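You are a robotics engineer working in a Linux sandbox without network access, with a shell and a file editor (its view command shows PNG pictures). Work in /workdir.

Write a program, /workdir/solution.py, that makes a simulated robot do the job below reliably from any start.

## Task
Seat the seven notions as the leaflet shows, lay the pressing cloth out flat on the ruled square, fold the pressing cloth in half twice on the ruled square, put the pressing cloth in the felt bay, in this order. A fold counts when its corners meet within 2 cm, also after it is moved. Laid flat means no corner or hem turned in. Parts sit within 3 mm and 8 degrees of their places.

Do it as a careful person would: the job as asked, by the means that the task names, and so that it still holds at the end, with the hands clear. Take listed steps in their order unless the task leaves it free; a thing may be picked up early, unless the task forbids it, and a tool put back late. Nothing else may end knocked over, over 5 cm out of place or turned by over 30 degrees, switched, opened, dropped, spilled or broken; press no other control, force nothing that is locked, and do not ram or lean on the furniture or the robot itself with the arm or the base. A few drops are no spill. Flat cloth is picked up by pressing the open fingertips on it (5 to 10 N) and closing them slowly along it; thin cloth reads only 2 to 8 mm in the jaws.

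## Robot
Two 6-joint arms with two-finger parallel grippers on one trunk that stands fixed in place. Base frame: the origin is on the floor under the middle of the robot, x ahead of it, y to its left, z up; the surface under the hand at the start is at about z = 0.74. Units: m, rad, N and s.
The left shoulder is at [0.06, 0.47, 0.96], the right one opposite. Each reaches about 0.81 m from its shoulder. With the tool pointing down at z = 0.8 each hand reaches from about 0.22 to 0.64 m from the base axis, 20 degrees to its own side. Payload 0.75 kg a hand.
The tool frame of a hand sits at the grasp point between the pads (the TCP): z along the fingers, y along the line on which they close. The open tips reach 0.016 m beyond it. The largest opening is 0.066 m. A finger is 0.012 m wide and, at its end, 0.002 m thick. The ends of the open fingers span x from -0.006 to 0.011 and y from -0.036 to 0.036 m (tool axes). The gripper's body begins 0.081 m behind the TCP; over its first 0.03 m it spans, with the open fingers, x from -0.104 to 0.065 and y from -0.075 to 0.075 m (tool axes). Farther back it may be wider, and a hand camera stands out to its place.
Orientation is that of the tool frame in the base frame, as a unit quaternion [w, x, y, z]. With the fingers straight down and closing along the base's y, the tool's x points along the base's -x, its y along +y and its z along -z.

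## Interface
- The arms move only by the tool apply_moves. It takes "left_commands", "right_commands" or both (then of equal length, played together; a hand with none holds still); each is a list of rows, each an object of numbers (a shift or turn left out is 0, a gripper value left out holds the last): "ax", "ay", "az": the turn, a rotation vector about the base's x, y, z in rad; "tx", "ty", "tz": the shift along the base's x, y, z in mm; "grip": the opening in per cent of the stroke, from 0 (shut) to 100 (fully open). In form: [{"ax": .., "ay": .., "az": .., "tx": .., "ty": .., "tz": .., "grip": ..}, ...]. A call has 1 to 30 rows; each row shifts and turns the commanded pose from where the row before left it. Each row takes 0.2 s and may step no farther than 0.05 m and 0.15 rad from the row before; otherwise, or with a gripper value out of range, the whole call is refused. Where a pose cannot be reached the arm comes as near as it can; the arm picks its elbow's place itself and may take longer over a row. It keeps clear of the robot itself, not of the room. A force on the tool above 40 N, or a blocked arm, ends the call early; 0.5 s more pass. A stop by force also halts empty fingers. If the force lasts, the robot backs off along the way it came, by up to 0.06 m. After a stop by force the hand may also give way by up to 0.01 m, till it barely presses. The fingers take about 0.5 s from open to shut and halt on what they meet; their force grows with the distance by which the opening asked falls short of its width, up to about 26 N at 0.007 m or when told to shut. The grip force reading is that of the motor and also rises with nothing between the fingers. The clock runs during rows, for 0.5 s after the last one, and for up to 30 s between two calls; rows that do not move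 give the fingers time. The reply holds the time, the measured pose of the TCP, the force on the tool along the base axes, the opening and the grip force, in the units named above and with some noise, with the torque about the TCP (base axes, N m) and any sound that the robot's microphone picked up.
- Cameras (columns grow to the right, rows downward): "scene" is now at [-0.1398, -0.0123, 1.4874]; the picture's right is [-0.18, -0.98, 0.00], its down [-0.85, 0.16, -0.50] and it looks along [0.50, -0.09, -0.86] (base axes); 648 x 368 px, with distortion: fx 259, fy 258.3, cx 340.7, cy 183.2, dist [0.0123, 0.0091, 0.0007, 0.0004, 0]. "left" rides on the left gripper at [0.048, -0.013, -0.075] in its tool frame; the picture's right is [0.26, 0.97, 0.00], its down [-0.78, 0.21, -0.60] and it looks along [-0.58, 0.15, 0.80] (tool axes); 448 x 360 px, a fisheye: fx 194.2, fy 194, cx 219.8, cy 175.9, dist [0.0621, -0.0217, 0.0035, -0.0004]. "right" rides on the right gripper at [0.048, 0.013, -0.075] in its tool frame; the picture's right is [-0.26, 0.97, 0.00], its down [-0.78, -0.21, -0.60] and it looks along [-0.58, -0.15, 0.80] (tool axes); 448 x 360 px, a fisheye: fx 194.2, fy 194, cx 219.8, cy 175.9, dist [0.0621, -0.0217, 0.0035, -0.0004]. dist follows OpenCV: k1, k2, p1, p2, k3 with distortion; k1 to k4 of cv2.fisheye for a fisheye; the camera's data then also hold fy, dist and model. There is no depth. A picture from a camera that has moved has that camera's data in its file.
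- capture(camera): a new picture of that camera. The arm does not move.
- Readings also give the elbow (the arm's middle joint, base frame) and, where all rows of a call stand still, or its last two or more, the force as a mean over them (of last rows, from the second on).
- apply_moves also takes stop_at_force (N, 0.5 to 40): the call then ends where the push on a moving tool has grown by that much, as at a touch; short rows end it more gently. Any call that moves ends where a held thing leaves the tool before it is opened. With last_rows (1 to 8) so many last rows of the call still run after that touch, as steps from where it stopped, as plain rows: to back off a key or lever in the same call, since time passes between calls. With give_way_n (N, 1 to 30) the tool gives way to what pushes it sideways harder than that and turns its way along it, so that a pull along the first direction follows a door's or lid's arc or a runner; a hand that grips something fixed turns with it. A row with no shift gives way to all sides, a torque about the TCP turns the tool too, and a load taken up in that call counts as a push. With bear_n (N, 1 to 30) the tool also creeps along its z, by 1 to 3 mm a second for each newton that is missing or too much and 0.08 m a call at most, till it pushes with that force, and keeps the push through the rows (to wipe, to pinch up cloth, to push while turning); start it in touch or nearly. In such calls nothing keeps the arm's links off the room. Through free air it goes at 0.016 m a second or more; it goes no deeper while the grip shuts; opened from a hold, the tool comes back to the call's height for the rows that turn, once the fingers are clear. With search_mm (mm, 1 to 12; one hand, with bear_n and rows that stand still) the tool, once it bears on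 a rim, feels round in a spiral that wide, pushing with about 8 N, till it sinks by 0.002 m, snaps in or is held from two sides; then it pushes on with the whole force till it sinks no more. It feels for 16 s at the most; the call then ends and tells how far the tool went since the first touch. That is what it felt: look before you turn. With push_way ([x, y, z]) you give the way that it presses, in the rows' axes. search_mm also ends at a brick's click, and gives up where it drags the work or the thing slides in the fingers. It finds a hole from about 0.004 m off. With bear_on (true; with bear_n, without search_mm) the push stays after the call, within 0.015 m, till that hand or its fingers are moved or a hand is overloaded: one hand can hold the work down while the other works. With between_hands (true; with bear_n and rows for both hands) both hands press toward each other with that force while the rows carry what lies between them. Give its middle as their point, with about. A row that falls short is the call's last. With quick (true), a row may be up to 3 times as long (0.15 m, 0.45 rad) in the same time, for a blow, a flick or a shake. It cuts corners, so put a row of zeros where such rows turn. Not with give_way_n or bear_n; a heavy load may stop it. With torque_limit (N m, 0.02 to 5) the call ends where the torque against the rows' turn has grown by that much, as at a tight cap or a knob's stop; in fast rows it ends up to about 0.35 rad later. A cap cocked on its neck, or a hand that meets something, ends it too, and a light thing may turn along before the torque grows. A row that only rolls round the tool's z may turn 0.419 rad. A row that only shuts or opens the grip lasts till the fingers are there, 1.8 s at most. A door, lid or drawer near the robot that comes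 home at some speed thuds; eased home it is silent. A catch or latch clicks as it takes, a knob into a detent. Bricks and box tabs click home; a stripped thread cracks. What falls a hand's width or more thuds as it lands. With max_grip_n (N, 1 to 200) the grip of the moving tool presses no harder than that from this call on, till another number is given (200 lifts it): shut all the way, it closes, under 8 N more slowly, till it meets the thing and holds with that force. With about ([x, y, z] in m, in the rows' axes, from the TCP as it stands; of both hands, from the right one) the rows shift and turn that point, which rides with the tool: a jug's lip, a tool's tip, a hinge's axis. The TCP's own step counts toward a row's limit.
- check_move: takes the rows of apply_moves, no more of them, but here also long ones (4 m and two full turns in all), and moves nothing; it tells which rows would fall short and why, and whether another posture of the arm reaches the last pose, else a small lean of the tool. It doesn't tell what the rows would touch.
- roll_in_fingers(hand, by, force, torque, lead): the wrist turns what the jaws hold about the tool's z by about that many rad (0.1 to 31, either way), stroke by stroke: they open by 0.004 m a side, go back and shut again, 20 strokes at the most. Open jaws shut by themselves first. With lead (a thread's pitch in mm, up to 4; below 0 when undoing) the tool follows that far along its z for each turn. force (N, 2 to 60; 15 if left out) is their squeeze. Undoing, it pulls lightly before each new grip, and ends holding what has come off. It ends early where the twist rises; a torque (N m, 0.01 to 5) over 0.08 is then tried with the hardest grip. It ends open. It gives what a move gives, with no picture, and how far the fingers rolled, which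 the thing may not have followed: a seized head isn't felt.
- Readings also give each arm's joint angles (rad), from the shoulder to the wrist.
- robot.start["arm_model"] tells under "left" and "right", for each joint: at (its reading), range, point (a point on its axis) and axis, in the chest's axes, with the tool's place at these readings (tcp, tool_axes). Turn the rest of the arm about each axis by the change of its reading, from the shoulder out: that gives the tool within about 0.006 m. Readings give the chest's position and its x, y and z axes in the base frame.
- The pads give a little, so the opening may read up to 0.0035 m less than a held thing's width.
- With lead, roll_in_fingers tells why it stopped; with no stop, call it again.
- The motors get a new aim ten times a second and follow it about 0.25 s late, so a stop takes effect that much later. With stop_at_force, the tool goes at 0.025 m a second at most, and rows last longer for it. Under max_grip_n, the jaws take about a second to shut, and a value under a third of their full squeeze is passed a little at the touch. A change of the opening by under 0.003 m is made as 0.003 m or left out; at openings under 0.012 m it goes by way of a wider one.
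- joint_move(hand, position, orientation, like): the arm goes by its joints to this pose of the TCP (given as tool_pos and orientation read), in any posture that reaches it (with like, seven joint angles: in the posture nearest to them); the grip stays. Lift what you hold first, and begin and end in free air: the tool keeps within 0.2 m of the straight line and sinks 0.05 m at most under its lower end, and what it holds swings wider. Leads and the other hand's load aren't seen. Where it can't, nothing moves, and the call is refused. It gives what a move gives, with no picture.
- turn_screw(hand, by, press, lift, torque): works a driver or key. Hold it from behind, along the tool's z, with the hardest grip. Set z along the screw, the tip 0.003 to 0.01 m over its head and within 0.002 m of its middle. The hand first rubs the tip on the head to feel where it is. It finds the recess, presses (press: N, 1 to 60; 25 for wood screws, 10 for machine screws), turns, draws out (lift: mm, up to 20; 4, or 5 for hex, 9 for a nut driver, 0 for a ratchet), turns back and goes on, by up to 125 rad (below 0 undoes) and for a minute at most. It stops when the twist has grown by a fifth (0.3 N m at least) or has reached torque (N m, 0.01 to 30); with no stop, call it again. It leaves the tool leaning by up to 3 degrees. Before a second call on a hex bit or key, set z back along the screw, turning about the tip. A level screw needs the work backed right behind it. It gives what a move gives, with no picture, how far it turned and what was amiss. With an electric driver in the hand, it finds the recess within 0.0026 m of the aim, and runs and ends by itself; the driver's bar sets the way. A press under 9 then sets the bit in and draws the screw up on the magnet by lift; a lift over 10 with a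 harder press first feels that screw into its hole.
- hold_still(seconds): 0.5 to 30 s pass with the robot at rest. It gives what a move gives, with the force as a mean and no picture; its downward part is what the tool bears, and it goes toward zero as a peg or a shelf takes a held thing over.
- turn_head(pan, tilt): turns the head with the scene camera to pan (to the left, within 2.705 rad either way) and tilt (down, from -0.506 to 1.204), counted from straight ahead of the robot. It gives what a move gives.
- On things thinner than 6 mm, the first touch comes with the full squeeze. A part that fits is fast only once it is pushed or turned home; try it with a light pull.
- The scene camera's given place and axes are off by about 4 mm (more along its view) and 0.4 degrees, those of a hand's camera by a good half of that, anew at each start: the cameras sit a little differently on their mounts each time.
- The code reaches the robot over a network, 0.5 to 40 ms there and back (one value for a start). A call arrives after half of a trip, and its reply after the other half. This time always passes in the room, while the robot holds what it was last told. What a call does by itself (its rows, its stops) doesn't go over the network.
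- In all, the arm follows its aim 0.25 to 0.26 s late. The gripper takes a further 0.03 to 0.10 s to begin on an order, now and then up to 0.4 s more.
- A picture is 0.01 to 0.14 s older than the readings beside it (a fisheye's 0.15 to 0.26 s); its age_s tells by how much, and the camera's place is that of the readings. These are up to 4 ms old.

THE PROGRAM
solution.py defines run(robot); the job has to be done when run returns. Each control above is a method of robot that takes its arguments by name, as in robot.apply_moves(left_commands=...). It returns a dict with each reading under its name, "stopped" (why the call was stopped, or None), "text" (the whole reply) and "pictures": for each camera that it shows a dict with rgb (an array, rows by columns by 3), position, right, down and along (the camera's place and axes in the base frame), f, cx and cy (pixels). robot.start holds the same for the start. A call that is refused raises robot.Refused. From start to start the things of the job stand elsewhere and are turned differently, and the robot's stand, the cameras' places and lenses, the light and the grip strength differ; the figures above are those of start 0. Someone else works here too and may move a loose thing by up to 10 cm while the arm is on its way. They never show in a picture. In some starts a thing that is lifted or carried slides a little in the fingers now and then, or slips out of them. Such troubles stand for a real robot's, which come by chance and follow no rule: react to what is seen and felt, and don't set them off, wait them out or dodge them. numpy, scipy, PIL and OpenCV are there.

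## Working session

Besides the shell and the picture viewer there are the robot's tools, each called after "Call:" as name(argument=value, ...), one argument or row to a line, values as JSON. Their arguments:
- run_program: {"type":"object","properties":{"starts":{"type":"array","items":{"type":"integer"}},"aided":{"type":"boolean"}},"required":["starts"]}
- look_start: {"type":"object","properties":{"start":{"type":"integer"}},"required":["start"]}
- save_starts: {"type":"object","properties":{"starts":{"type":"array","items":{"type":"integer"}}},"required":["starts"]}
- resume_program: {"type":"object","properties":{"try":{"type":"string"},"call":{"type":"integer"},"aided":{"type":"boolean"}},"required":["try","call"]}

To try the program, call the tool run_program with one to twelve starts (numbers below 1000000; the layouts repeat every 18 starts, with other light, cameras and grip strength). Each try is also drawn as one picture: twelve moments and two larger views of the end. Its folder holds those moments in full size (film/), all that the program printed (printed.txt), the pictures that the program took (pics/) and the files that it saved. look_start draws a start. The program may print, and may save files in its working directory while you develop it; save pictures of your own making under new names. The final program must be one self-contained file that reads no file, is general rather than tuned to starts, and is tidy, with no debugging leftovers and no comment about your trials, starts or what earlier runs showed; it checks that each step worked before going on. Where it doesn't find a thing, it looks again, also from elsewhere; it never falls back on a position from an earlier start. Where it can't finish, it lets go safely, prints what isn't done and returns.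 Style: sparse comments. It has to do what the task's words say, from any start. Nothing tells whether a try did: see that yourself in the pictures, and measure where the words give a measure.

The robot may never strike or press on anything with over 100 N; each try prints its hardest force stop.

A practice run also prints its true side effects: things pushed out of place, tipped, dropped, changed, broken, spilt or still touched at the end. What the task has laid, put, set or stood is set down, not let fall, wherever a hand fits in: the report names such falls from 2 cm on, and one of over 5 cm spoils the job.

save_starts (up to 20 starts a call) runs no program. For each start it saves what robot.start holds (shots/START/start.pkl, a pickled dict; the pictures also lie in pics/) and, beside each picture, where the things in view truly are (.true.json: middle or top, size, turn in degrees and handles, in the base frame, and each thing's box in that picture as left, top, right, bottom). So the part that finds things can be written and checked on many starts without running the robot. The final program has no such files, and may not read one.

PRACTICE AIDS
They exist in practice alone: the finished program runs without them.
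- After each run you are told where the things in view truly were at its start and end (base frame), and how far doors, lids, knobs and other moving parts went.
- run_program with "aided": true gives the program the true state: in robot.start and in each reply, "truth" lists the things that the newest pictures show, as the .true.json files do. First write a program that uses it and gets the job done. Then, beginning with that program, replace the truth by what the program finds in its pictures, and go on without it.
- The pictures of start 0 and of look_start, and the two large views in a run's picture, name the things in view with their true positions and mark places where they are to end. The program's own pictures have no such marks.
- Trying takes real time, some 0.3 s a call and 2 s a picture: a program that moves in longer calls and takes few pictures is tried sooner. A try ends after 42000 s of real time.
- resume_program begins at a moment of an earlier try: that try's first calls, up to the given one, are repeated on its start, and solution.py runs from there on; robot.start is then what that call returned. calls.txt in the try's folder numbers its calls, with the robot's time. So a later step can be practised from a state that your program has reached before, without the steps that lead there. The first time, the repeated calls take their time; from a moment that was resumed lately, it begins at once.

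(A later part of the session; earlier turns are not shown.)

View /workdir/view/a.png

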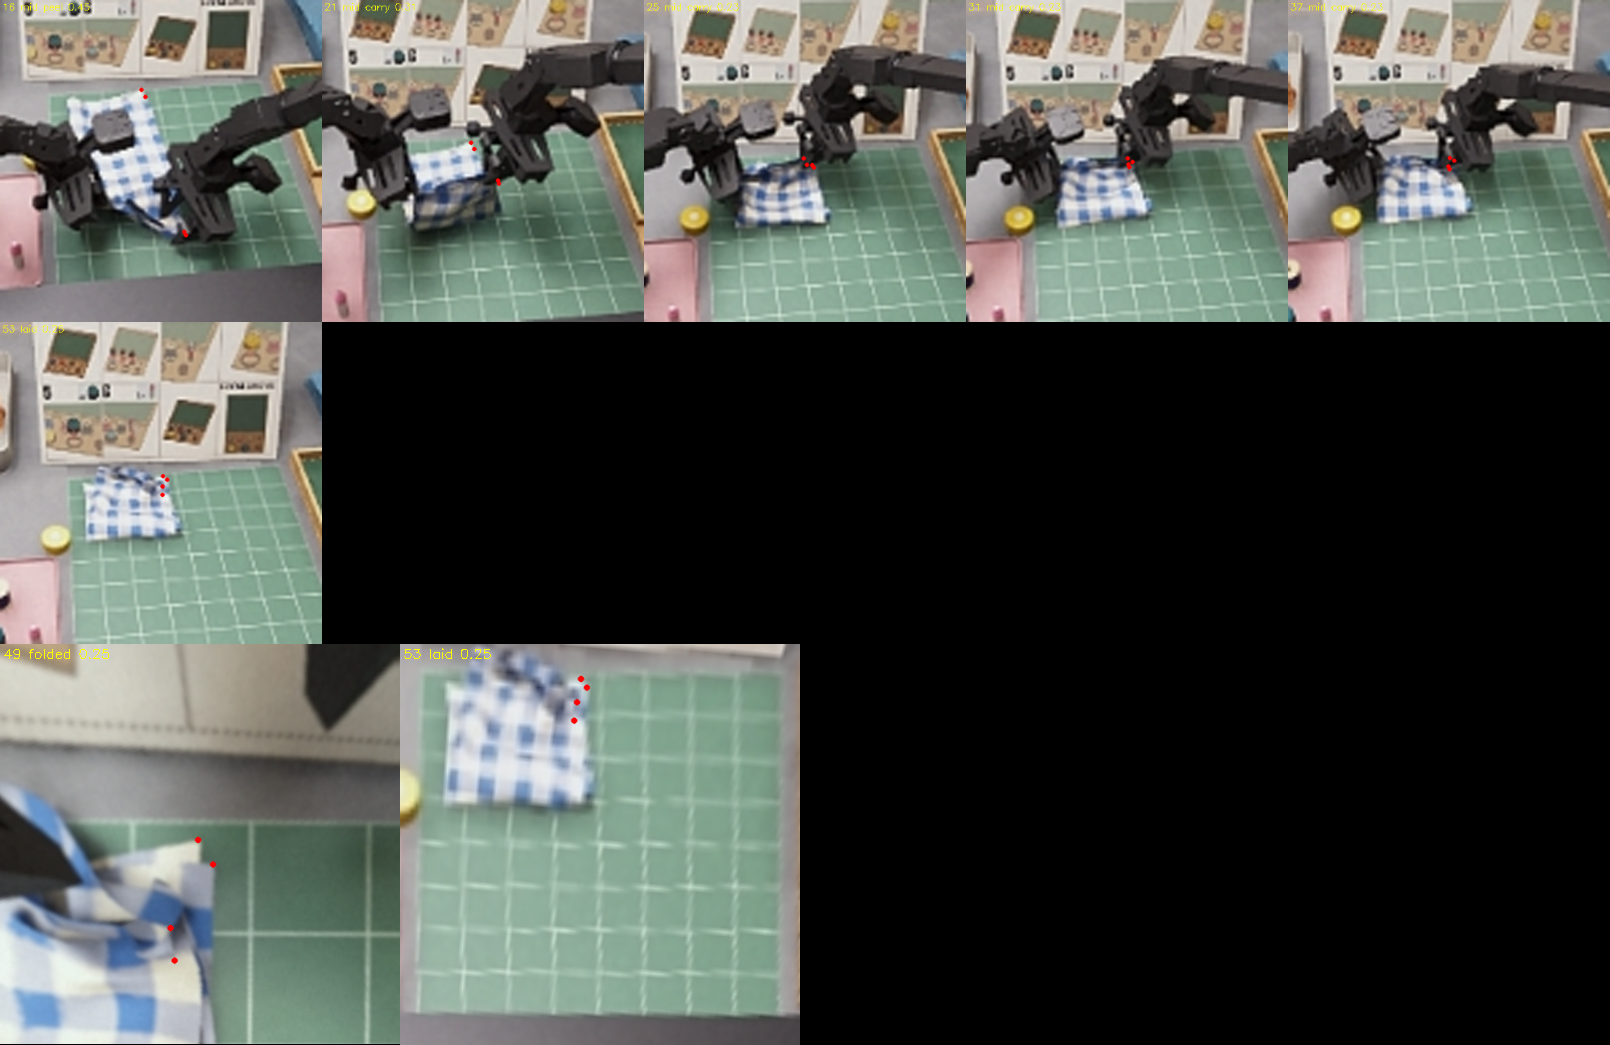

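```bash
cd /workdir; cat > e38.py <<'E'
def body(robot):
    rig,L,R=resume(robot); m=rig.mat
    DEV('laid'); rig.pause(30); DEV('laid'); rig.pause(30); DEV('laid')
    closeup(rig,R,own(rig,2),'before')
    C=survey(rig).sheet()
    paths={}
    for arm, corner in zip(rig.arms, C):
        spot = corner.p + np.array([0.04, 0.035]) @ fold_axes(arm, corner)
        paths[arm]=[fingertip(arm,spot+[0,arm.side*0.003*t,0]) for t in np.linspace(0,1,4)]
    starts = {arm: path[0] for arm, path in paths.items()}
    hover(rig, starts, 0.0); DEV('mid'); press(rig, starts, 0.0); DEV('mid'); rig.play(paths, loads=6.0); DEV('mid'); lift(rig,L,R)
    closeup(rig,R,own(rig,2),'after'); rig.park(L,R); DEV('laid')
E
./x.sh e38.py 052; python3 hv.py 055 R; cp view/a.png view/d.png
```

```text
(no output)
```

Call:
resume_program(
  try="052_start3",
  call=251,
  aided=true,
)

```text
start 3: the program ran to its end; ended at 505 s after 29 calls; force stops 0; side effects: none; picture: runs/056_start3/film.png
truly, at the start (base frame, m): blue cotton reel middle [0.334, 0.115, 0.764], turned -46.0 degrees; red cotton reel middle [0.315, 0.236, 0.764], turned -20.0 degrees; black cotton reel middle [0.345, 0.179, 0.764], turned -22.0 degrees; tailors thimble middle [0.392, 0.263, 0.755], turned -48.0 degrees; round tape measure middle [0.455, 0.065, 0.751], turned -150.0 degrees; little pincushion middle [0.266, 0.125, 0.763], turned 104.0 degrees; chalk pen middle [0.252, 0.062, 0.776], turned -48.0 degrees; pressing cloth middle [0.52, 0.241, 0.756], its own corners [[0.473, 0.346, 0.741], [0.46, 0.2, 0.74], [0.578, 0.187, 0.741], [0.589, 0.336, 0.741]], 30% lying open; ruled square top [0.4, -0.18, 0.74], turned -90.0 degrees; felt bay top [0.475, -0.515, 0.748], turned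 -90.0 degrees; pink notions tray middle [0.312, 0.165, 0.746], turned -90.0 degrees; leaflet middle [0.701, -0.163, 0.873], turned -93.0 degrees; wooden fitting tray middle [0.41, -0.515, 0.758], turned -90.0 degrees
truly, at the end (base frame, m): blue cotton reel middle [0.334, 0.115, 0.764], turned -46.0 degrees; red cotton reel middle [0.315, 0.236, 0.764], turned -20.0 degrees; black cotton reel middle [0.345, 0.179, 0.764], turned -22.0 degrees; tailors thimble middle [0.392, 0.263, 0.755], turned -48.0 degrees; round tape measure middle [0.439, 0.031, 0.751], turned 166.0 degrees; little pincushion middle [0.266, 0.125, 0.763], turned 104.0 degrees; chalk pen middle [0.252, 0.062, 0.776], turned -48.0 degrees; pressing cloth middle [0.459, -0.191, 0.743], its own corners [[0.531, -0.033, 0.744], [0.531, -0.05, 0.741], [0.515, -0.325, 0.765], [0.529, -0.331, 0.741]], 50% lying open; ruled square top [0.4, -0.18, 0.74], turned -90.0 degrees; felt bay top [0.475, -0.515, 0.748], turned -90.0 degrees; wooden fitting tray middle [0.41, -0.515, 0.758], turned -90.0 degrees; pink notions tray middle [0.312, 0.165, 0.746], turned -90.0 degrees
2 laid [[130, 145, 4], [131, 129, 1], [104, -142, 29], [129, -154, 1]] 0.5 0.769 [0.0303, 0.0299]
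4 laid [[130, 145, 4], [131, 129, 1], [104, -142, 29], [129, -154, 1]] 0.5 0.769 [0.0303, 0.0299]
6 laid [[130, 145, 4], [131, 129, 1], [104, -142, 29], [129, -154, 1]] 0.5 0.769 [0.0303, 0.0299]
9 before [104, -142, 29] 0.5
14 mid [[130, 145, 4], [131, 129, 1], [104, -142, 29], [129, -154, 1]] 0.5 0.769 [0.0, 0.0]
21 mid [[130, 145, 4], [131, 128, 1], [104, -142, 29], [129, -154, 1]] 0.5 0.769 [0.0, 0.0]
23 mid [[131, 146, 4], [132, 130, 1], [105, -141, 29], [130, -152, 1]] 0.49 0.769 [0.0, 0.0]
27 after [115, -145, 25] 0.5
29 laid [[131, 147, 4], [131, 130, 1], [115, -145, 25], [129, -151, 1]] 0.5 0.765 [0.0, 0.066]
```

```bash
cd /workdir; python3 - <<'E'
from dev import *
ims=[label(upright(v),f'{v.call} {v.tag}') for v in views('055') if v.tag.startswith('R mid')]+[label(upright(v),f'{v.call} {v.tag}') for v in views('056') if hasattr(v,'spot')]
show('a',montage(ims,3,1.0))
E
```

```text
(no output)
```

View /workdir/view/a.png

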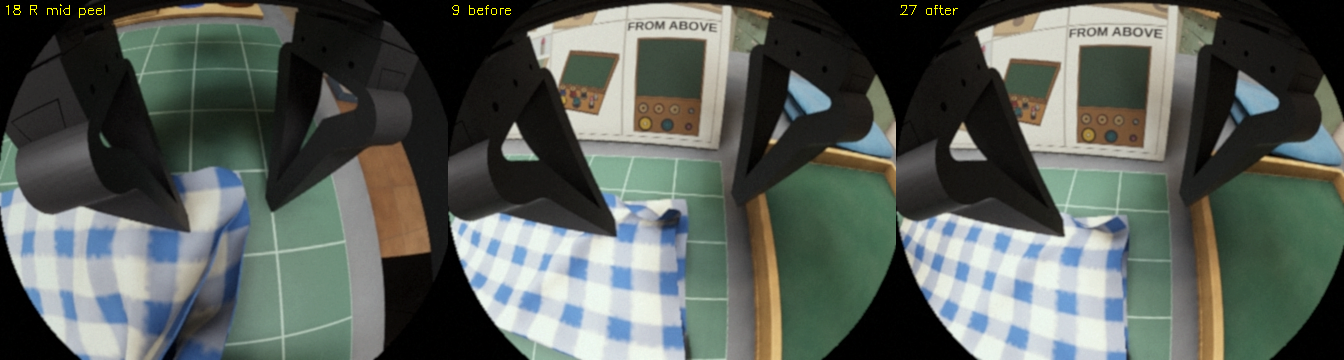

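```bash
cd /workdir; cat > e39.py <<'E'
def body(robot):
    rig,L,R=resume(robot); m=rig.mat
    C=survey(rig).sheet(); f=Fold(rig,C,BITE_,[0.012,0.026])
    f.near[L]=Corner(m([-0.130,0.146,0]),C[0].hems); f.near[R]=Corner(m([-0.119,0.002,0]),C[1].hems)
    P=f.straddling()
    if MODE=='diag':
        c=f.near[L]; P[L]=touching(c.p+0.022*c.inward,bearing(c.inward),0.5); print('apart',apart(P,0.05))
    hover(rig,P); press(rig,P,0.05 if MODE=='diag' else f.opening); shut_slowly(rig,L); print('L',L.width)
    pin=tip_of(R)+[f.opening/2,0,0]; span=tip_of(L)-pin; az0=bearing(span); r=length(span)
    y0,l0=yaw_and_lean(L.pose.R)
    for t in (0.33,0.66,1):
        az=az0+(np.radians(AZ)-az0)*t; el=np.radians(EL)*np.sqrt(t)
        p=pin+r*(1+TENS*t)*(np.cos(el)*heading(az)+UP*np.sin(el))
        R_=tool_axes(y0+TW*t,l0+(np.array([0,-0.6])-l0)*t); pose=Pose(p-R_@[0,0,TIP],R_); assert apart({L:pose,R:R.pose},0.04)>0.008
        rig.move({L:pose},0.009); keep('held',rig.look(R))
    DEV('mid'); shut_slowly(rig,R); rig.move({R:R.pose.shifted(UP*0.02)},0.008); keep('held',rig.look(R)); DEV('mid'); print(mm(tip_of(R)),L.width,R.width)
E
cat > p.sh <<'E'
#!/bin/bash
# p.sh eN.py RUN 'params'
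cd /workdir; (echo "$3"; cat $1) > ep.py; ./x.sh ep.py $2
E
chmod +x p.sh; ./p.sh e39.py 053 'MODE="hem";BITE_=0.034;AZ=50;EL=28;TENS=0.0;TW=0'
```

```text
(no output)
```

Call:
resume_program(
  try="053_start3",
  call=265,
  aided=true,
)

```text
start 3: the program ran to its end; ended at 472 s after 23 calls; force stops 0; side effects: visit cloth is still touched; picture: runs/057_start3/film.png
truly, at the start (base frame, m): blue cotton reel middle [0.334, 0.115, 0.764], turned -46.0 degrees; red cotton reel middle [0.315, 0.236, 0.764], turned -20.0 degrees; black cotton reel middle [0.345, 0.179, 0.764], turned -22.0 degrees; tailors thimble middle [0.392, 0.263, 0.755], turned -48.0 degrees; round tape measure middle [0.455, 0.065, 0.751], turned -150.0 degrees; little pincushion middle [0.266, 0.125, 0.763], turned 104.0 degrees; chalk pen middle [0.252, 0.062, 0.776], turned -48.0 degrees; pressing cloth middle [0.52, 0.241, 0.756], its own corners [[0.473, 0.346, 0.741], [0.46, 0.2, 0.74], [0.578, 0.187, 0.741], [0.589, 0.336, 0.741]], 30% lying open; ruled square top [0.4, -0.18, 0.74], turned -90.0 degrees; felt bay top [0.475, -0.515, 0.748], turned -90.0 degrees; pink notions tray middle [0.312, 0.165, 0.746], turned -90.0 degrees; leaflet middle [0.701, -0.163, 0.873], turned -93.0 degrees; wooden fitting tray middle [0.41, -0.515, 0.758], turned -90.0 degrees
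truly, at the end (base frame, m): blue cotton reel middle [0.334, 0.115, 0.764], turned -46.0 degrees; red cotton reel middle [0.315, 0.236, 0.764], turned -20.0 degrees; black cotton reel middle [0.345, 0.179, 0.764], turned -22.0 degrees; tailors thimble middle [0.392, 0.263, 0.755], turned -48.0 degrees; round tape measure middle [0.439, 0.031, 0.751], turned 166.0 degrees; little pincushion middle [0.266, 0.125, 0.763], turned 104.0 degrees; chalk pen middle [0.252, 0.062, 0.776], turned -48.0 degrees; pressing cloth middle [0.414, -0.118, 0.751], its own corners [[0.561, -0.181, 0.744], [0.55, -0.184, 0.742], [0.295, -0.174, 0.774], [0.293, -0.168, 0.771]], 39% lying open; ruled square top [0.4, -0.18, 0.74], turned -90.0 degrees; felt bay top [0.475, -0.515, 0.748], turned -90.0 degrees; pink notions tray middle [0.312, 0.165, 0.746], turned -90.0 degrees; leaflet middle [0.701, -0.163, 0.873], turned -93.0 degrees; wooden fitting tray middle [0.41, -0.515, 0.758], turned -90.0 degrees
L 0.002
18 mid [[180, 14, 4], [165, 9, 1], [-114, 14, 13], [-118, 14, 3]] 0.42 0.808 [0.002, 0.0435]
23 mid [[161, -1, 4], [150, -4, 2], [-105, 6, 34], [-107, 12, 31]] 0.39 0.807 [0.002, 0.002]
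[-108, 27, 22] 0.002 0.002
```

```bash
cd /workdir; ./p.sh e39.py 053 'MODE="diag";BITE_=0.030;AZ=50;EL=28;TENS=0.0;TW=-0.5'
```

```text
(no output)
```

Call:
resume_program(
  try="053_start3",
  call=265,
  aided=true,
)

```text
start 3: the program ran to its end; ended at 473 s after 24 calls; force stops 0; side effects: visit cloth is still touched; picture: runs/058_start3/film.png
truly, at the start (base frame, m): blue cotton reel middle [0.334, 0.115, 0.764], turned -46.0 degrees; red cotton reel middle [0.315, 0.236, 0.764], turned -20.0 degrees; black cotton reel middle [0.345, 0.179, 0.764], turned -22.0 degrees; tailors thimble middle [0.392, 0.263, 0.755], turned -48.0 degrees; round tape measure middle [0.455, 0.065, 0.751], turned -150.0 degrees; little pincushion middle [0.266, 0.125, 0.763], turned 104.0 degrees; chalk pen middle [0.252, 0.062, 0.776], turned -48.0 degrees; pressing cloth middle [0.52, 0.241, 0.756], its own corners [[0.473, 0.346, 0.741], [0.46, 0.2, 0.74], [0.578, 0.187, 0.741], [0.589, 0.336, 0.741]], 30% lying open; ruled square top [0.4, -0.18, 0.74], turned -90.0 degrees; felt bay top [0.475, -0.515, 0.748], turned -90.0 degrees; pink notions tray middle [0.312, 0.165, 0.746], turned -90.0 degrees; leaflet middle [0.701, -0.163, 0.873], turned -93.0 degrees; wooden fitting tray middle [0.41, -0.515, 0.758], turned -90.0 degrees
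truly, at the end (base frame, m): blue cotton reel middle [0.334, 0.115, 0.764], turned -46.0 degrees; red cotton reel middle [0.315, 0.236, 0.764], turned -20.0 degrees; black cotton reel middle [0.345, 0.179, 0.764], turned -22.0 degrees; tailors thimble middle [0.392, 0.263, 0.755], turned -48.0 degrees; round tape measure middle [0.439, 0.031, 0.751], turned 166.0 degrees; little pincushion middle [0.266, 0.125, 0.763], turned 104.0 degrees; chalk pen middle [0.252, 0.062, 0.776], turned -48.0 degrees; pressing cloth middle [0.407, -0.128, 0.752], its own corners [[0.548, -0.192, 0.744], [0.539, -0.193, 0.743], [0.287, -0.137, 0.778], [0.287, -0.144, 0.772]], 37% lying open; ruled square top [0.4, -0.18, 0.74], turned -90.0 degrees; felt bay top [0.475, -0.515, 0.748], turned -90.0 degrees; pink notions tray middle [0.312, 0.165, 0.746], turned -90.0 degrees; leaflet middle [0.701, -0.163, 0.873], turned -93.0 degrees; wooden fitting tray middle [0.41, -0.515, 0.758], turned -90.0 degrees
apart 0.010102645041647804
L 0.0031
19 mid [[181, 13, 4], [166, 7, 1], [-114, 18, 16], [-109, 26, 12]] 0.4 0.809 [0.002, 0.0496]
24 mid [[148, -12, 4], [139, -13, 3], [-113, 43, 38], [-113, 36, 32]] 0.37 0.809 [0.002, 0.002]
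[-111, 27, 21] 0.002 0.002
```

```bash
cd /workdir; cat > hw.py <<'E'
from dev import *
V=[v for r in sys.argv[1].split(',') for v in views(r) if v.fisheye and v.tag.startswith(tuple(sys.argv[2].split(',')))]
if len(sys.argv)>3: V=eval('V['+sys.argv[3]+']')
show('a',montage([label(big(upright(v)[120:,90:370],1.3),f'{v.call} {v.tag}') for v in V],4,1.0))
E
python3 hw.py 057,058 held
```

```text
(no output)
```

View /workdir/view/a.png

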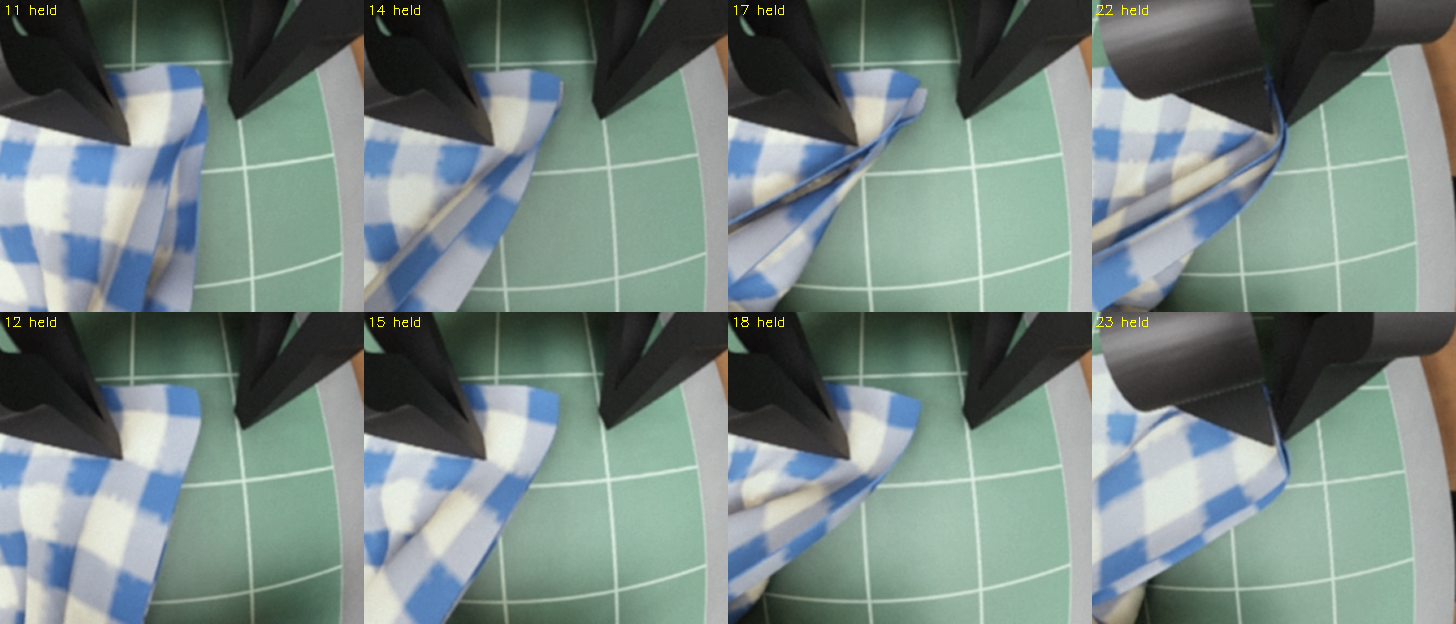

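```bash
cd /workdir; python3 - <<'E'
s=open('/workdir/src/h_fold.py').read()
a=s.index("        pin = tip_of(right)\n"); b=s.index("    def take(self")
s=s[:a]+'''        pin = tip_of(right) + fold_axes(right, self.near[right])[0] * self.opening / 2
        span, lean, route = tip_of(left) - pin, yaw_and_lean(left.pose.R)[1], []
        for t in (0.3, 0.65, 1):
            rise_by, R = PEEL[1] * np.sqrt(t), tool_axes(self.yaws[left], lean + ([0, -0.6] - lean) * t)
            p = pin + length(span) * (1 + PEEL[2] * t) * (np.cos(rise_by) * heading(bearing(span) - PEEL[0] * t) + UP * np.sin(rise_by))
            route.append(Pose(p - R @ [0, 0, TIP], R))
        self.rig.move({left: route}, 0.009)

'''+s[b:]
s="PEEL = (0.8, 0.5, -0.02)\n\n\n"+s
s=s.replace("self.carry((0.15, 0.05), (0.4, 0.11))","self.carry((0.22, 0.07), (0.45, 0.115))")
s=s.replace('''        for stations in ([(0.55, 0.115), (0.75, 0.075), (0.88, 0.045)], [(1, 0.022)]):
            self.carry(*stations)
            self.far = {arm: closer_look(rig, arm, corner, 0.045) for arm, corner in self.far.items()}
        self.carry((1, 0.011))
        rig.settle(self.at(1, 0.011), 0.0015, 3)
''','''        self.carry((0.55, 0.115), (0.72, 0.08))
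        self.far = {arm: closer_look(rig, arm, corner, 0.045) for arm, corner in self.far.items()}
        self.carry((0.88, 0.045), (1, 0.024), (1, 0.013))
        rig.settle(self.at(1, 0.013), 0.0015, 3)
''').replace("self.at(1, 0.011, width / 2)","self.at(1, 0.013, width / 2)")
s=s.replace('''        spots = [corner.p + 0.02''','''        for arm, corner in self.far.items():
            self.far[arm] = corner.moved_to(cloth.tip(corner, 0.045))
        spots = [corner.p + 0.02''')
s=s.replace('''    tip = ClothMap(look_on_mat(rig, arm), rig.mat, 0.001).tip(corner, within)
    return corner if tip is None else Corner(tip - 0.002 * corner.inward, corner.hems)
''','''    return corner.moved_to(ClothMap(look_on_mat(rig, arm), rig.mat, 0.001).tip(corner, within))
''')
open('/workdir/src/h_fold.py','w').write(s)
s=open('/workdir/src/d_cloth_sight.py').read()
s=s.replace('''    def next_to(''','''    def moved_to(self, tip):
        return self if tip is None else Corner(tip - 0.002 * self.inward, self.hems)

    def next_to(''')
open('/workdir/src/d_cloth_sight.py','w').write(s)
E
cat > e40.py <<'E'
def body(robot):
    rig,L,R=resume(robot); m=rig.mat
    loud_tips()
    _p=Fold.peel
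    def peel(s): _p(s); keep('held',rig.look(R)); DEV('mid peel')
    Fold.peel=peel
    _l=lift
    def l(*a,**k): keep('held',rig.look(R)); DEV('mid open'); _l(*a,**k)
    globals()['lift']=l
    _s=Rig.settle
    def st(s,g,w=0.001,t=8):
        r=_s(s,g,w,t)
        if t==3: keep('held',rig.look(R)); DEV('mid down'); print([mm(tip_of(a)) for a in rig.arms])
        return r
    Rig.settle=st
    print(fold_in_half(rig,BITES,INSETS,True))
    rig.park(L); Rig.settle=_s; closeup(rig,R,own(rig,0),'held folded')
    DEV('laid'); gaps(rig); mark(rig,'folded')
E
./p.sh e40.py 053 'BITES=[0.032];INSETS=[0.012,0.013]'
```

```text
(no output)
```

Call:
resume_program(
  try="053_start3",
  call=265,
  aided=true,
)

```text
start 3: the program ran to its end; ended at 507 s after 48 calls; force stops 0; side effects: none; picture: runs/059_start3/film.png
truly, at the start (base frame, m): blue cotton reel middle [0.334, 0.115, 0.764], turned -46.0 degrees; red cotton reel middle [0.315, 0.236, 0.764], turned -20.0 degrees; black cotton reel middle [0.345, 0.179, 0.764], turned -22.0 degrees; tailors thimble middle [0.392, 0.263, 0.755], turned -48.0 degrees; round tape measure middle [0.455, 0.065, 0.751], turned -150.0 degrees; little pincushion middle [0.266, 0.125, 0.763], turned 104.0 degrees; chalk pen middle [0.252, 0.062, 0.776], turned -48.0 degrees; pressing cloth middle [0.52, 0.241, 0.756], its own corners [[0.473, 0.346, 0.741], [0.46, 0.2, 0.74], [0.578, 0.187, 0.741], [0.589, 0.336, 0.741]], 30% lying open; ruled square top [0.4, -0.18, 0.74], turned -90.0 degrees; felt bay top [0.475, -0.515, 0.748], turned -90.0 degrees; pink notions tray middle [0.312, 0.165, 0.746], turned -90.0 degrees; leaflet middle [0.701, -0.163, 0.873], turned -93.0 degrees; wooden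 fitting tray middle [0.41, -0.515, 0.758], turned -90.0 degrees
truly, at the end (base frame, m): blue cotton reel middle [0.334, 0.115, 0.764], turned -46.0 degrees; red cotton reel middle [0.315, 0.236, 0.764], turned -20.0 degrees; black cotton reel middle [0.345, 0.179, 0.764], turned -22.0 degrees; tailors thimble middle [0.392, 0.263, 0.755], turned -48.0 degrees; round tape measure middle [0.439, 0.031, 0.751], turned 166.0 degrees; little pincushion middle [0.266, 0.125, 0.763], turned 104.0 degrees; chalk pen middle [0.252, 0.062, 0.776], turned -48.0 degrees; pressing cloth middle [0.493, -0.112, 0.746], its own corners [[0.567, -0.178, 0.743], [0.555, -0.187, 0.744], [0.567, -0.187, 0.762], [0.544, -0.183, 0.757]], 26% lying open; ruled square top [0.4, -0.18, 0.74], turned -90.0 degrees; felt bay top [0.475, -0.515, 0.748], turned -90.0 degrees; leaflet middle [0.701, -0.163, 0.873], turned -93.0 degrees; wooden fitting tray middle [0.41, -0.515, 0.758], turned -90.0 degrees; folded blue t-shirt middle [0.715, -0.566, 0.75], turned -91.0 degrees; folded blue t-shirt middle [0.705, -0.57, 0.771], turned -89.0 degrees; pink notions tray middle [0.312, 0.165, 0.746], turned -90.0 degrees
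   tip [-117.0, 2.0] True
19 mid peel [[181, 13, 4], [166, 7, 1], [-114, 2, 13], [-117, 5, 5]] 0.42 0.808 [0.0017, 0.0415]
   tip [166.0, 131.0] True
   tip [166.0, 2.0] True
35 mid down [[168, 4, 4], [156, -5, 4], [141, -1, 38], [138, 5, 22]] 0.25 0.78 [0.0017, 0.0024]
[[140, 119, 14], [138, 13, 13]]
40 mid open [[167, 2, 3], [155, -7, 4], [167, -5, 24], [144, -3, 18]] 0.26 0.768 [0.0245, 0.0241]
True
47 held folded [167, 2, 3] 0.26
48 laid [[167, 2, 3], [155, -7, 4], [167, -7, 22], [144, -3, 17]] 0.26 0.77 [0.0245, 0.066]
gaps {'01': (15, 15), '02': (9, 21), '03': (24, 27), '12': (12, 22), '13': (12, 17), '23': (23, 24)}
== call 48 t 506.5 folded
```

```bash
cd /workdir; ./p.sh e40.py 053 'BITES=[0.034];INSETS=[0.012,0.026]'
```

```text
(no output)
```

Call:
resume_program(
  try="053_start3",
  call=265,
  aided=true,
)

```text
start 3: the program ran to its end; ended at 506 s after 48 calls; force stops 0; side effects: none; picture: runs/060_start3/film.png
truly, at the start (base frame, m): blue cotton reel middle [0.334, 0.115, 0.764], turned -46.0 degrees; red cotton reel middle [0.315, 0.236, 0.764], turned -20.0 degrees; black cotton reel middle [0.345, 0.179, 0.764], turned -22.0 degrees; tailors thimble middle [0.392, 0.263, 0.755], turned -48.0 degrees; round tape measure middle [0.455, 0.065, 0.751], turned -150.0 degrees; little pincushion middle [0.266, 0.125, 0.763], turned 104.0 degrees; chalk pen middle [0.252, 0.062, 0.776], turned -48.0 degrees; pressing cloth middle [0.52, 0.241, 0.756], its own corners [[0.473, 0.346, 0.741], [0.46, 0.2, 0.74], [0.578, 0.187, 0.741], [0.589, 0.336, 0.741]], 30% lying open; ruled square top [0.4, -0.18, 0.74], turned -90.0 degrees; felt bay top [0.475, -0.515, 0.748], turned -90.0 degrees; pink notions tray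 middle [0.312, 0.165, 0.746], turned -90.0 degrees; leaflet middle [0.701, -0.163, 0.873], turned -93.0 degrees; wooden fitting tray middle [0.41, -0.515, 0.758], turned -90.0 degrees
truly, at the end (base frame, m): blue cotton reel middle [0.334, 0.115, 0.764], turned -46.0 degrees; red cotton reel middle [0.315, 0.236, 0.764], turned -20.0 degrees; black cotton reel middle [0.345, 0.179, 0.764], turned -22.0 degrees; tailors thimble middle [0.392, 0.263, 0.755], turned -48.0 degrees; round tape measure middle [0.439, 0.031, 0.751], turned 166.0 degrees; little pincushion middle [0.266, 0.125, 0.763], turned 104.0 degrees; chalk pen middle [0.253, 0.062, 0.776], turned -37.0 degrees; pressing cloth middle [0.496, -0.117, 0.748], its own corners [[0.57, -0.173, 0.742], [0.561, -0.182, 0.744], [0.566, -0.174, 0.776], [0.526, -0.177, 0.769]], 25% lying open; ruled square top [0.4, -0.18, 0.74], turned -90.0 degrees; felt bay top [0.475, -0.515, 0.748], turned -90.0 degrees; leaflet middle [0.701, -0.163, 0.873], turned -93.0 degrees; wooden fitting tray middle [0.41, -0.515, 0.758], turned -90.0 degrees; folded blue t-shirt middle [0.715, -0.566, 0.75], turned -91.0 degrees; folded blue t-shirt middle [0.705, -0.57, 0.771], turned -89.0 degrees; pink notions tray middle [0.312, 0.165, 0.746], turned -90.0 degrees; mending basket middle [0.745, 0.215, 0.767], turned -90.0 degrees
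   tip [-118.0, 1.0] True
19 mid peel [[182, 13, 4], [166, 7, 1], [-116, 7, 10], [-118, 6, 3]] 0.41 0.808 [0.002, 0.0432]
   tip [161.0, 134.0] True
   tip [165.0, 9.0] True
35 mid down [[170, 7, 2], [161, -2, 4], [133, 8, 34], [134, 12, 19]] 0.24 0.781 [0.0017, 0.002]
[[132, 124, 11], [134, 32, 11]]
40 mid open [[170, 7, 1], [161, -2, 4], [160, 8, 44], [132, 8, 20]] 0.25 0.784 [0.0238, 0.0245]
True
47 held folded [170, 7, 2] 0.25
48 laid [[170, 7, 2], [161, -2, 4], [166, 6, 36], [126, 3, 29]] 0.25 0.781 [0.0238, 0.066]
gaps {'01': (13, 13), '02': (4, 34), '03': (44, 52), '12': (9, 33), '13': (35, 43), '23': (40, 41)}
== call 48 t 505.5 folded
```

```bash
cd /workdir; python3 hw.py 059,060 held
```

```text
(no output)
```

View /workdir/view/a.png

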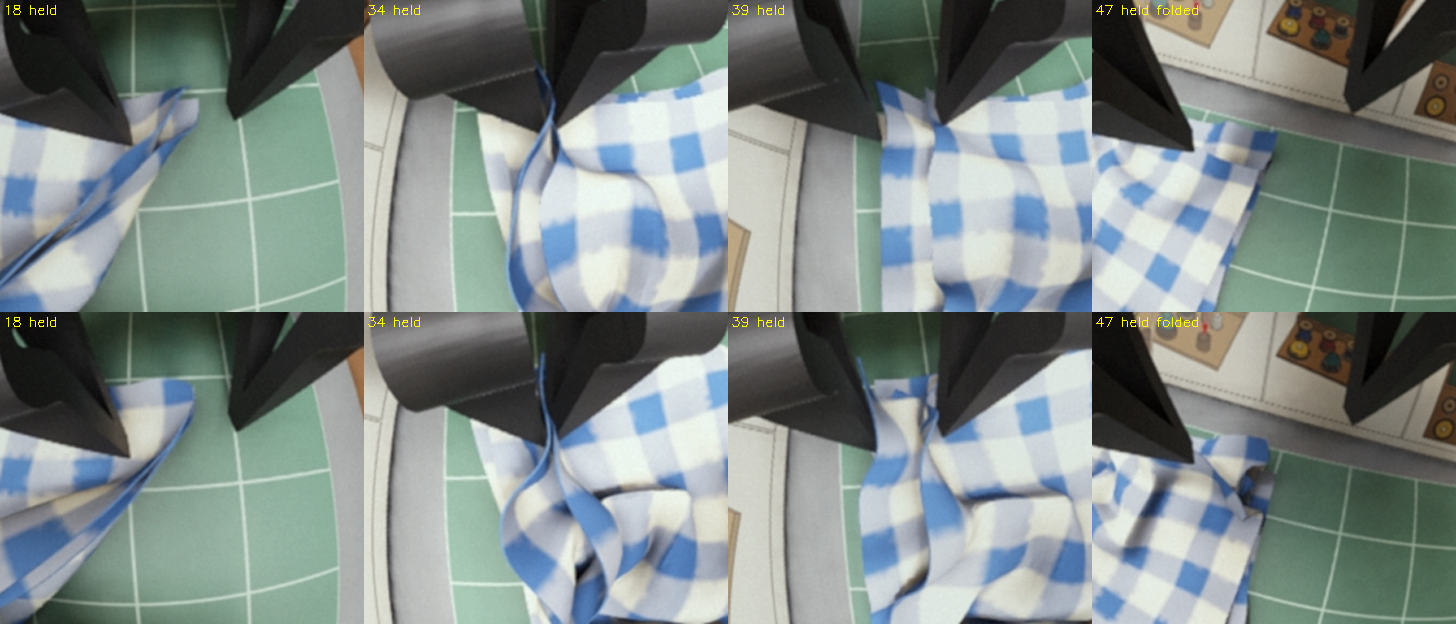

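```bash
cd /workdir; python3 - <<'E'
s=open('/workdir/src/h_fold.py').read()
a=s.index("class Fold:"); b=s.index("    def take(self")
s=s[:a]+'''class Grip:
    """Where a hand takes a near corner: its inner finger is bite from the hem and inset from the side."""

    def __init__(self, arm, near, far, bite, inset, skew=0.0):
        self.arm, self.near, self.far, self.bite, self.inset, self.skew = arm, near, far, bite, inset, skew
        self.opening = (bite + 0.01) / np.cos(skew)
        self.ahead, self.across = near.hems[::-arm.side]

    def closing(self, part=0.0):
        return turn(UP * self.arm.side * self.skew * (1 - 2 * np.clip(part, 0, 1))) @ self.ahead

    def yaw(self, part=0.0):
        return bearing(self.closing(part)) - np.pi / 2

    def place(self, part=0.0):
        start = self.near.p + self.bite * self.ahead + self.inset * self.across - self.closing() * self.opening / 2
        end = self.far.p + np.array([self.inset, self.bite + SHORT]) @ self.far.hems[::-self.arm.side]
        return start + (end - start) * part


class Fold:
    """Takes the near hem in both hands and lays it on the far one."""

    def __init__(self, rig, corners, left, right):
        self.rig = rig
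        self.grips = [Grip(rig.left, corners[0], corners[3], *left), Grip(rig.right, corners[1], corners[2], *right)]

    def straddling(self):
        for extra in np.arange(0, 0.7, 0.03):
            poses = {}
            for grip in self.grips:
                arm = grip.arm
                for lean in np.arange(extra if arm.side > 0 else extra * RL, 0.72, 0.03):
                    poses[arm] = touching(grip.place(), grip.yaw(), arm.side * lean)
                    if arm.reaches(poses[arm]):
                        break
            if apart(poses, 0.04) > 0.025:
                break
        return poses

    def at(self, part, height, opening=0.0):
        return tips_at({grip.arm: grip.place(part) + UP * height + grip.closing(part) * opening / 2 for grip in self.grips},
                       {grip.arm: grip.yaw(part) for grip in self.grips})

    def carry(self, *stations):
        poses = [self.at(*station) for station in stations]
        return self.rig.move({arm: [station[arm] for station in poses] for arm in self.rig.arms}, 0.012)

    def peel(self):
        """The left hand curls the hem up against the right one's pressing finger, so that all layers stand in its jaws."""
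        left, pinning = self.rig.left, self.grips[1]
        pin = tip_of(pinning.arm) + pinning.closing() * pinning.opening / 2
        span, (yaw, lean), route = tip_of(left) - pin, yaw_and_lean(left.pose.R), []
        for t in (0.3, 0.65, 1):
            rise_by, R = PEEL[1] * np.sqrt(t), tool_axes(yaw, lean + ([0, -0.6] - lean) * t)
            p = pin + length(span) * (1 + PEEL[2] * t) * (np.cos(rise_by) * heading(bearing(span) - PEEL[0] * t) + UP * np.sin(rise_by))
            route.append(Pose(p - R @ [0, 0, TIP], R))
        self.rig.move({left: route}, 0.009)

'''+s[b:]
s=s.replace('''        for arm, corner in self.near.items():
            seen = ClothMap(look_on_mat(rig, arm), rig.mat, 0.001).square_corner(corner, 0.012)
            if seen is not None and length(seen.p - corner.p) < 0.02:
                self.near[arm] = Corner(seen.p, corner.hems)
        if not press(rig, self.straddling(), self.opening):
''','''        for grip in self.grips:
            seen = ClothMap(look_on_mat(rig, grip.arm), rig.mat, 0.001).square_corner(grip.near, 0.012)
            if seen is not None and length(seen.p - grip.near.p) < 0.02:
                grip.near = Corner(seen.p, grip.near.hems)
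        if not press(rig, self.straddling(), {grip.arm: grip.opening for grip in self.grips}):
''').replace('''        for arm, corner in self.far.items():
            self.far[arm] = corner.moved_to(cloth.tip(corner, 0.045))
        spots = [corner.p + 0.02 * corner.inward for corner in self.near.values()]
''','''        for grip in self.grips:
            grip.far = grip.far.moved_to(cloth.tip(grip.far, 0.045))
        spots = [grip.near.p + 0.02 * grip.near.inward for grip in self.grips]
''').replace('''        self.far = {arm: closer_look(rig, arm, corner, 0.045) for arm, corner in self.far.items()}
        self.carry((0.88, 0.045), (1, 0.024), (1, 0.013))
        rig.settle(self.at(1, 0.013), 0.0015, 3)
''','''        for grip in self.grips:
            grip.far = closer_look(rig, grip.arm, grip.far, 0.045)
        self.carry((0.88, 0.05), (1, DROP + 0.008), (1, DROP))
        rig.settle(self.at(1, DROP), 0.0015, 3)
''').replace("self.at(1, 0.013, width / 2)","self.at(1, DROP, width)")
s=s.replace('''def fold_in_half(rig, bites, insets, layered):
    for bite in bites:''','''def fold_in_half(rig, tries, layered):
    for left, right in tries:''').replace("Fold(rig, corners, bite, insets)","Fold(rig, corners, left, right)")
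s="SHORT = 0.002\nDROP = 0.02\nRL = 0.3\n"+s
open('/workdir/src/h_fold.py','w').write(s)
s=open('/workdir/src/g_cloth.py').read()
s=s.replace("def press(rig, poses, width):","def press(rig, poses, widths):").replace("for arm, pose in above.items()}, 0.02, dict.fromkeys(poses, width))","for arm, pose in above.items()}, 0.02, widths)")
s=s.replace("    press(rig, poses, width)\n","    press(rig, poses, dict.fromkeys(poses, width))\n").replace("press(rig, starts, 0.0)","press(rig, starts, dict.fromkeys(starts, 0.0))")
open('/workdir/src/g_cloth.py','w').write(s)
E
sed -i 's/fold_in_half(rig,BITES,INSETS,True)/fold_in_half(rig,TRIES,True)/; s/def peel(s): _p(s);/def peel(s): _p(s); print("apart",apart({a:a.pose for a in rig.arms},0.03));/' e40.py
./p.sh e40.py 053 'TRIES=[((0.032,0.012),(0.024,0.016,0.6))];PEEL=(0.7,0.5,-0.02)'
```

```text
(no output)
```

Call:
resume_program(
  try="053_start3",
  call=265,
  aided=true,
)

```text
start 3: the program ran to its end; ended at 513 s after 46 calls; force stops 1, the hardest at 40 N; side effects: none; picture: runs/061_start3/film.png
truly, at the start (base frame, m): blue cotton reel middle [0.334, 0.115, 0.764], turned -46.0 degrees; red cotton reel middle [0.315, 0.236, 0.764], turned -20.0 degrees; black cotton reel middle [0.345, 0.179, 0.764], turned -22.0 degrees; tailors thimble middle [0.392, 0.263, 0.755], turned -48.0 degrees; round tape measure middle [0.455, 0.065, 0.751], turned -150.0 degrees; little pincushion middle [0.266, 0.125, 0.763], turned 104.0 degrees; chalk pen middle [0.252, 0.062, 0.776], turned -48.0 degrees; pressing cloth middle [0.52, 0.241, 0.756], its own corners [[0.473, 0.346, 0.741], [0.46, 0.2, 0.74], [0.578, 0.187, 0.741], [0.589, 0.336, 0.741]], 30% lying open; ruled square top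 [0.4, -0.18, 0.74], turned -90.0 degrees; felt bay top [0.475, -0.515, 0.748], turned -90.0 degrees; pink notions tray middle [0.312, 0.165, 0.746], turned -90.0 degrees; leaflet middle [0.701, -0.163, 0.873], turned -93.0 degrees; wooden fitting tray middle [0.41, -0.515, 0.758], turned -90.0 degrees
truly, at the end (base frame, m): blue cotton reel middle [0.334, 0.115, 0.764], turned -46.0 degrees; red cotton reel middle [0.315, 0.236, 0.764], turned -20.0 degrees; black cotton reel middle [0.345, 0.179, 0.764], turned -22.0 degrees; tailors thimble middle [0.392, 0.263, 0.755], turned -48.0 degrees; round tape measure middle [0.439, 0.031, 0.751], turned 166.0 degrees; little pincushion middle [0.266, 0.125, 0.763], turned 104.0 degrees; chalk pen middle [0.253, 0.062, 0.776], turned -42.0 degrees; pressing cloth middle [0.486, -0.098, 0.753], its own corners [[0.406, -0.21, 0.746], [0.403, -0.204, 0.746], [0.578, -0.141, 0.754], [0.61, -0.094, 0.75]], 30% lying open; ruled square top [0.4, -0.18, 0.74], turned -90.0 degrees; felt bay top [0.475, -0.515, 0.748], turned -90.0 degrees; leaflet middle [0.701, -0.163, 0.873], turned -93.0 degrees; wooden fitting tray middle [0.41, -0.515, 0.758], turned -90.0 degrees; pink notions tray middle [0.312, 0.165, 0.746], turned -90.0 degrees
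   tip [-117.0, 2.0] True
apart 0.010143374740587102
17 mid peel [[177, 17, 4], [162, 12, 1], [-111, 4, 11], [-118, 3, 1]] 0.46 0.798 [0.0014, 0.0415]
   [call 20 stop] stopped in row 22 (left hand): the force on the tool passed its limit at 40 N (the readings are from after the stop); the commanded pose is now the measured one []
   tip None True
   tip None True
34 mid down [[5, -30, 4], [1, -24, 4], [155, 11, 35], [153, 8, 11]] 0.27 0.788 [0.0014, 0.002]
[[135, 133, 20], [148, 22, 19]]
39 mid open [[6, -30, 6], [3, -24, 6], [178, 39, 14], [210, 86, 10]] 0.3 0.782 [0.0238, 0.0241]
True
45 held folded [6, -30, 6] 0.3
46 laid [[6, -30, 6], [3, -24, 6], [178, 39, 14], [210, 86, 10]] 0.3 0.782 [0.0238, 0.066]
gaps {'01': (7, 7), '23': (57, 57)}
== call 46 t 513.0 folded
```

```bash
cd /workdir; python3 hw.py 061 held
```

```text
(no output)
```

View /workdir/view/a.png

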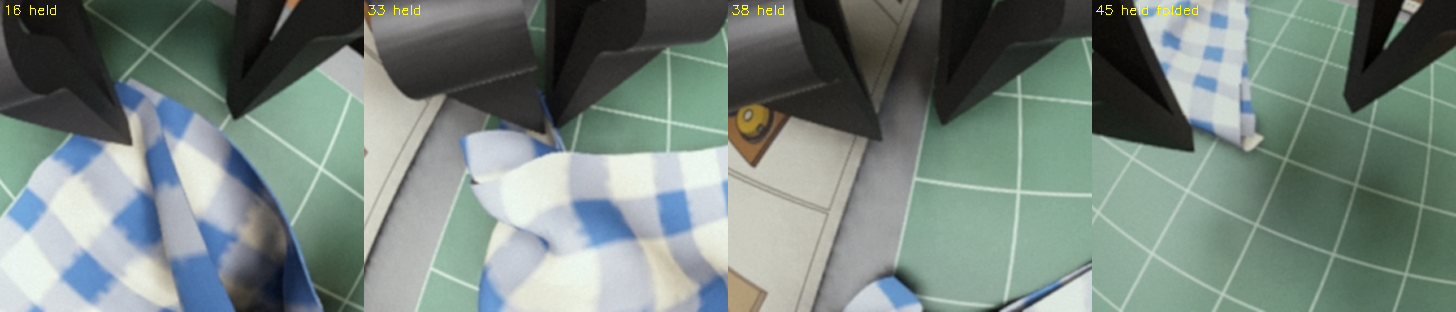

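```bash
cd /workdir; python3 - <<'E'
from dev import *
V=views('055')
ims=[]
hv={}
for v in V:
    if v.fisheye: hv[(v.call,v.tag[0])]=v
print(list(hv))
def pose(v): return v.pose*v.mount.inverse()
def wire(im,view,P,S,o):
    for lo,hi in BODY:
        pts=lattice(*zip(lo,hi))
        for a,b in itertools.combinations(pts,2):
            if (a!=b).sum()==1: dots(im,view.project(P(np.linspace(a,b,25)))-o,S,r=0.8)
sc=[v for v in V if not v.fisheye]
print([(v.call,v.tag) for v in sc])
ks=sorted(hv)
for call,(a,b) in ((25,(ks[3],ks[4])),(31,(ks[5],ks[6]))):
    v=[x for x in sc if x.call==call][0]; o=np.array([200,30]); S=3.4; im=big(v.rgb[30:200,200:430],S)
    for k in (a,b): wire(im,v,pose(hv[k]),S,o)
    ims.append(im)
V=views('054'); h=[v for v in V if v.fisheye]
for a,b in ((0,1),(1,0)):
    im=big(h[a].rgb,2); wire(im,h[a],pose(h[b]),2,0); ims.append(im[::-1,::-1][:450,150:800].copy())
show('a',montage(ims,2,1.0))
E
```

```text
[(6, 'L'), (8, 'R'), (18, 'R'), (27, 'L'), (29, 'R'), (33, 'L'), (35, 'R'), (49, 'f')]
[(3, 'scene survey<fold_in_half'), (16, 'mid peel'), (21, 'mid carry'), (23, 'scene take<fold_in_half'), (25, 'mid carry'), (31, 'mid carry'), (37, 'mid carry'), (52, 'scene survey<body'), (53, 'laid')]
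```

View /workdir/view/a.png

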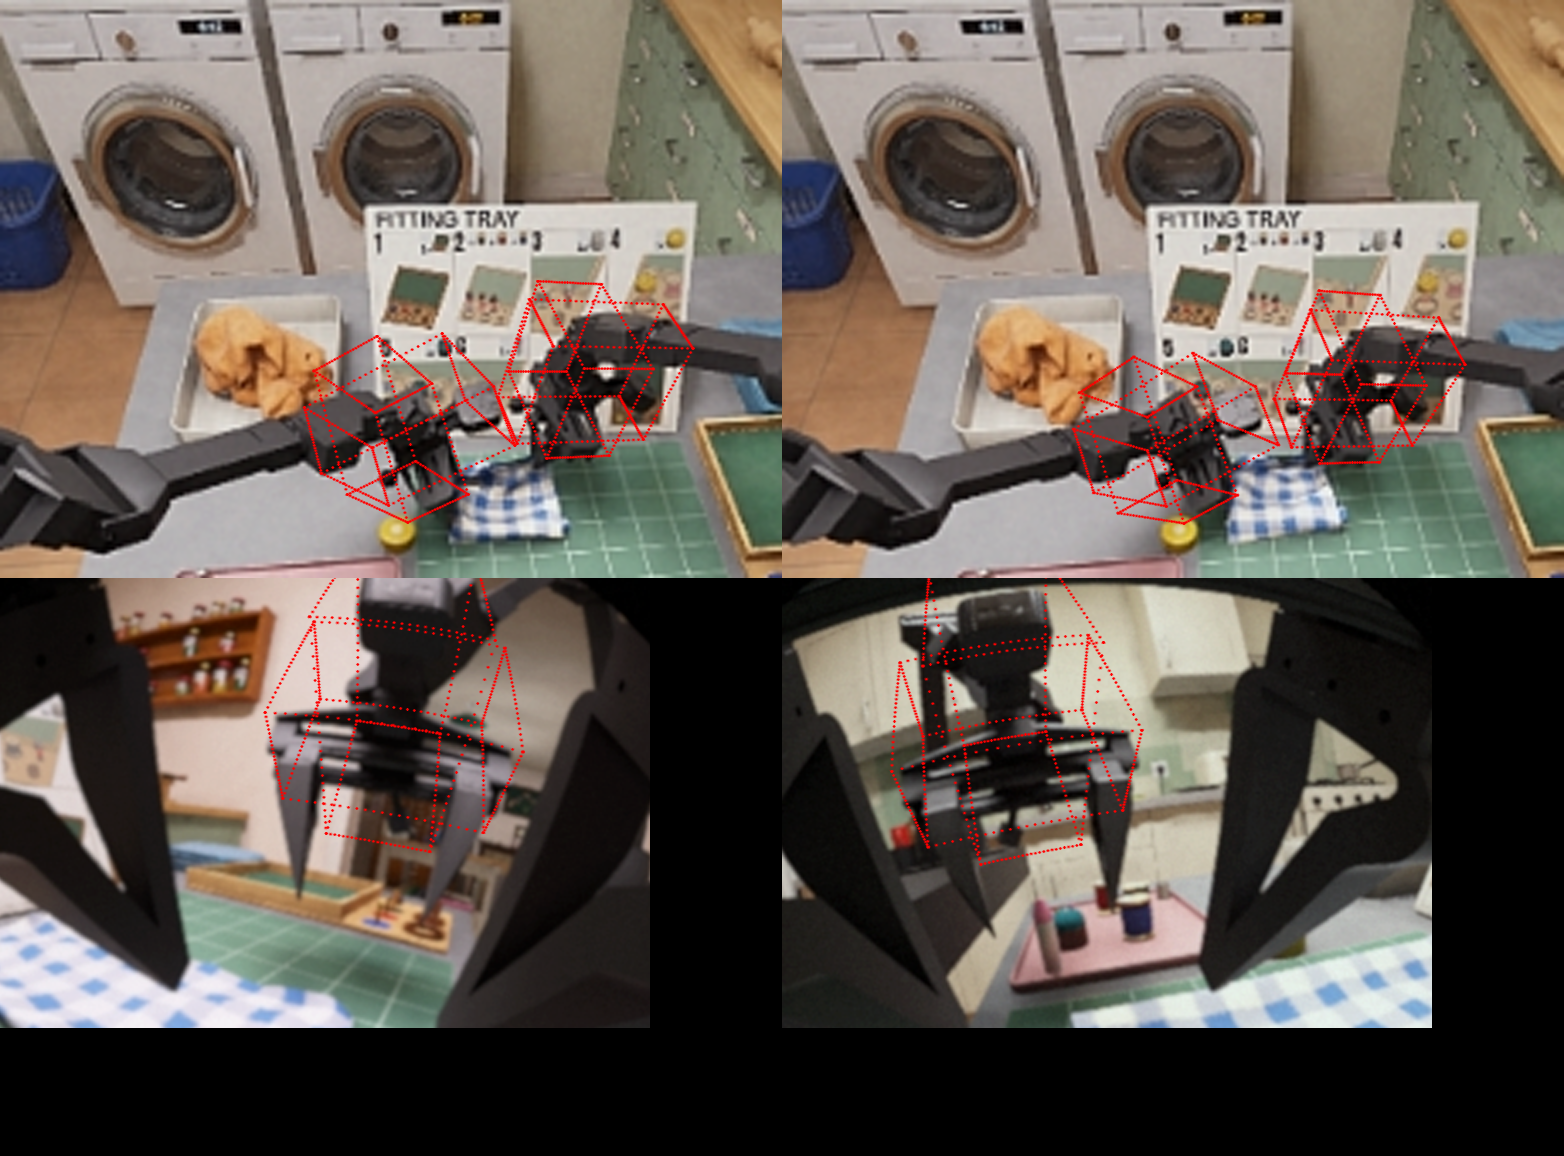

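```bash
cd /workdir; python3 - <<'E'
from dev import *
V=[v for v in views('061') if not v.fisheye]
show('a',montage([label(big(v.rgb[40:260,150:450],2.2),f'{v.call} {v.tag}') for v in V[1:3]],2,1.0))
E
```

```text
(no output)
```

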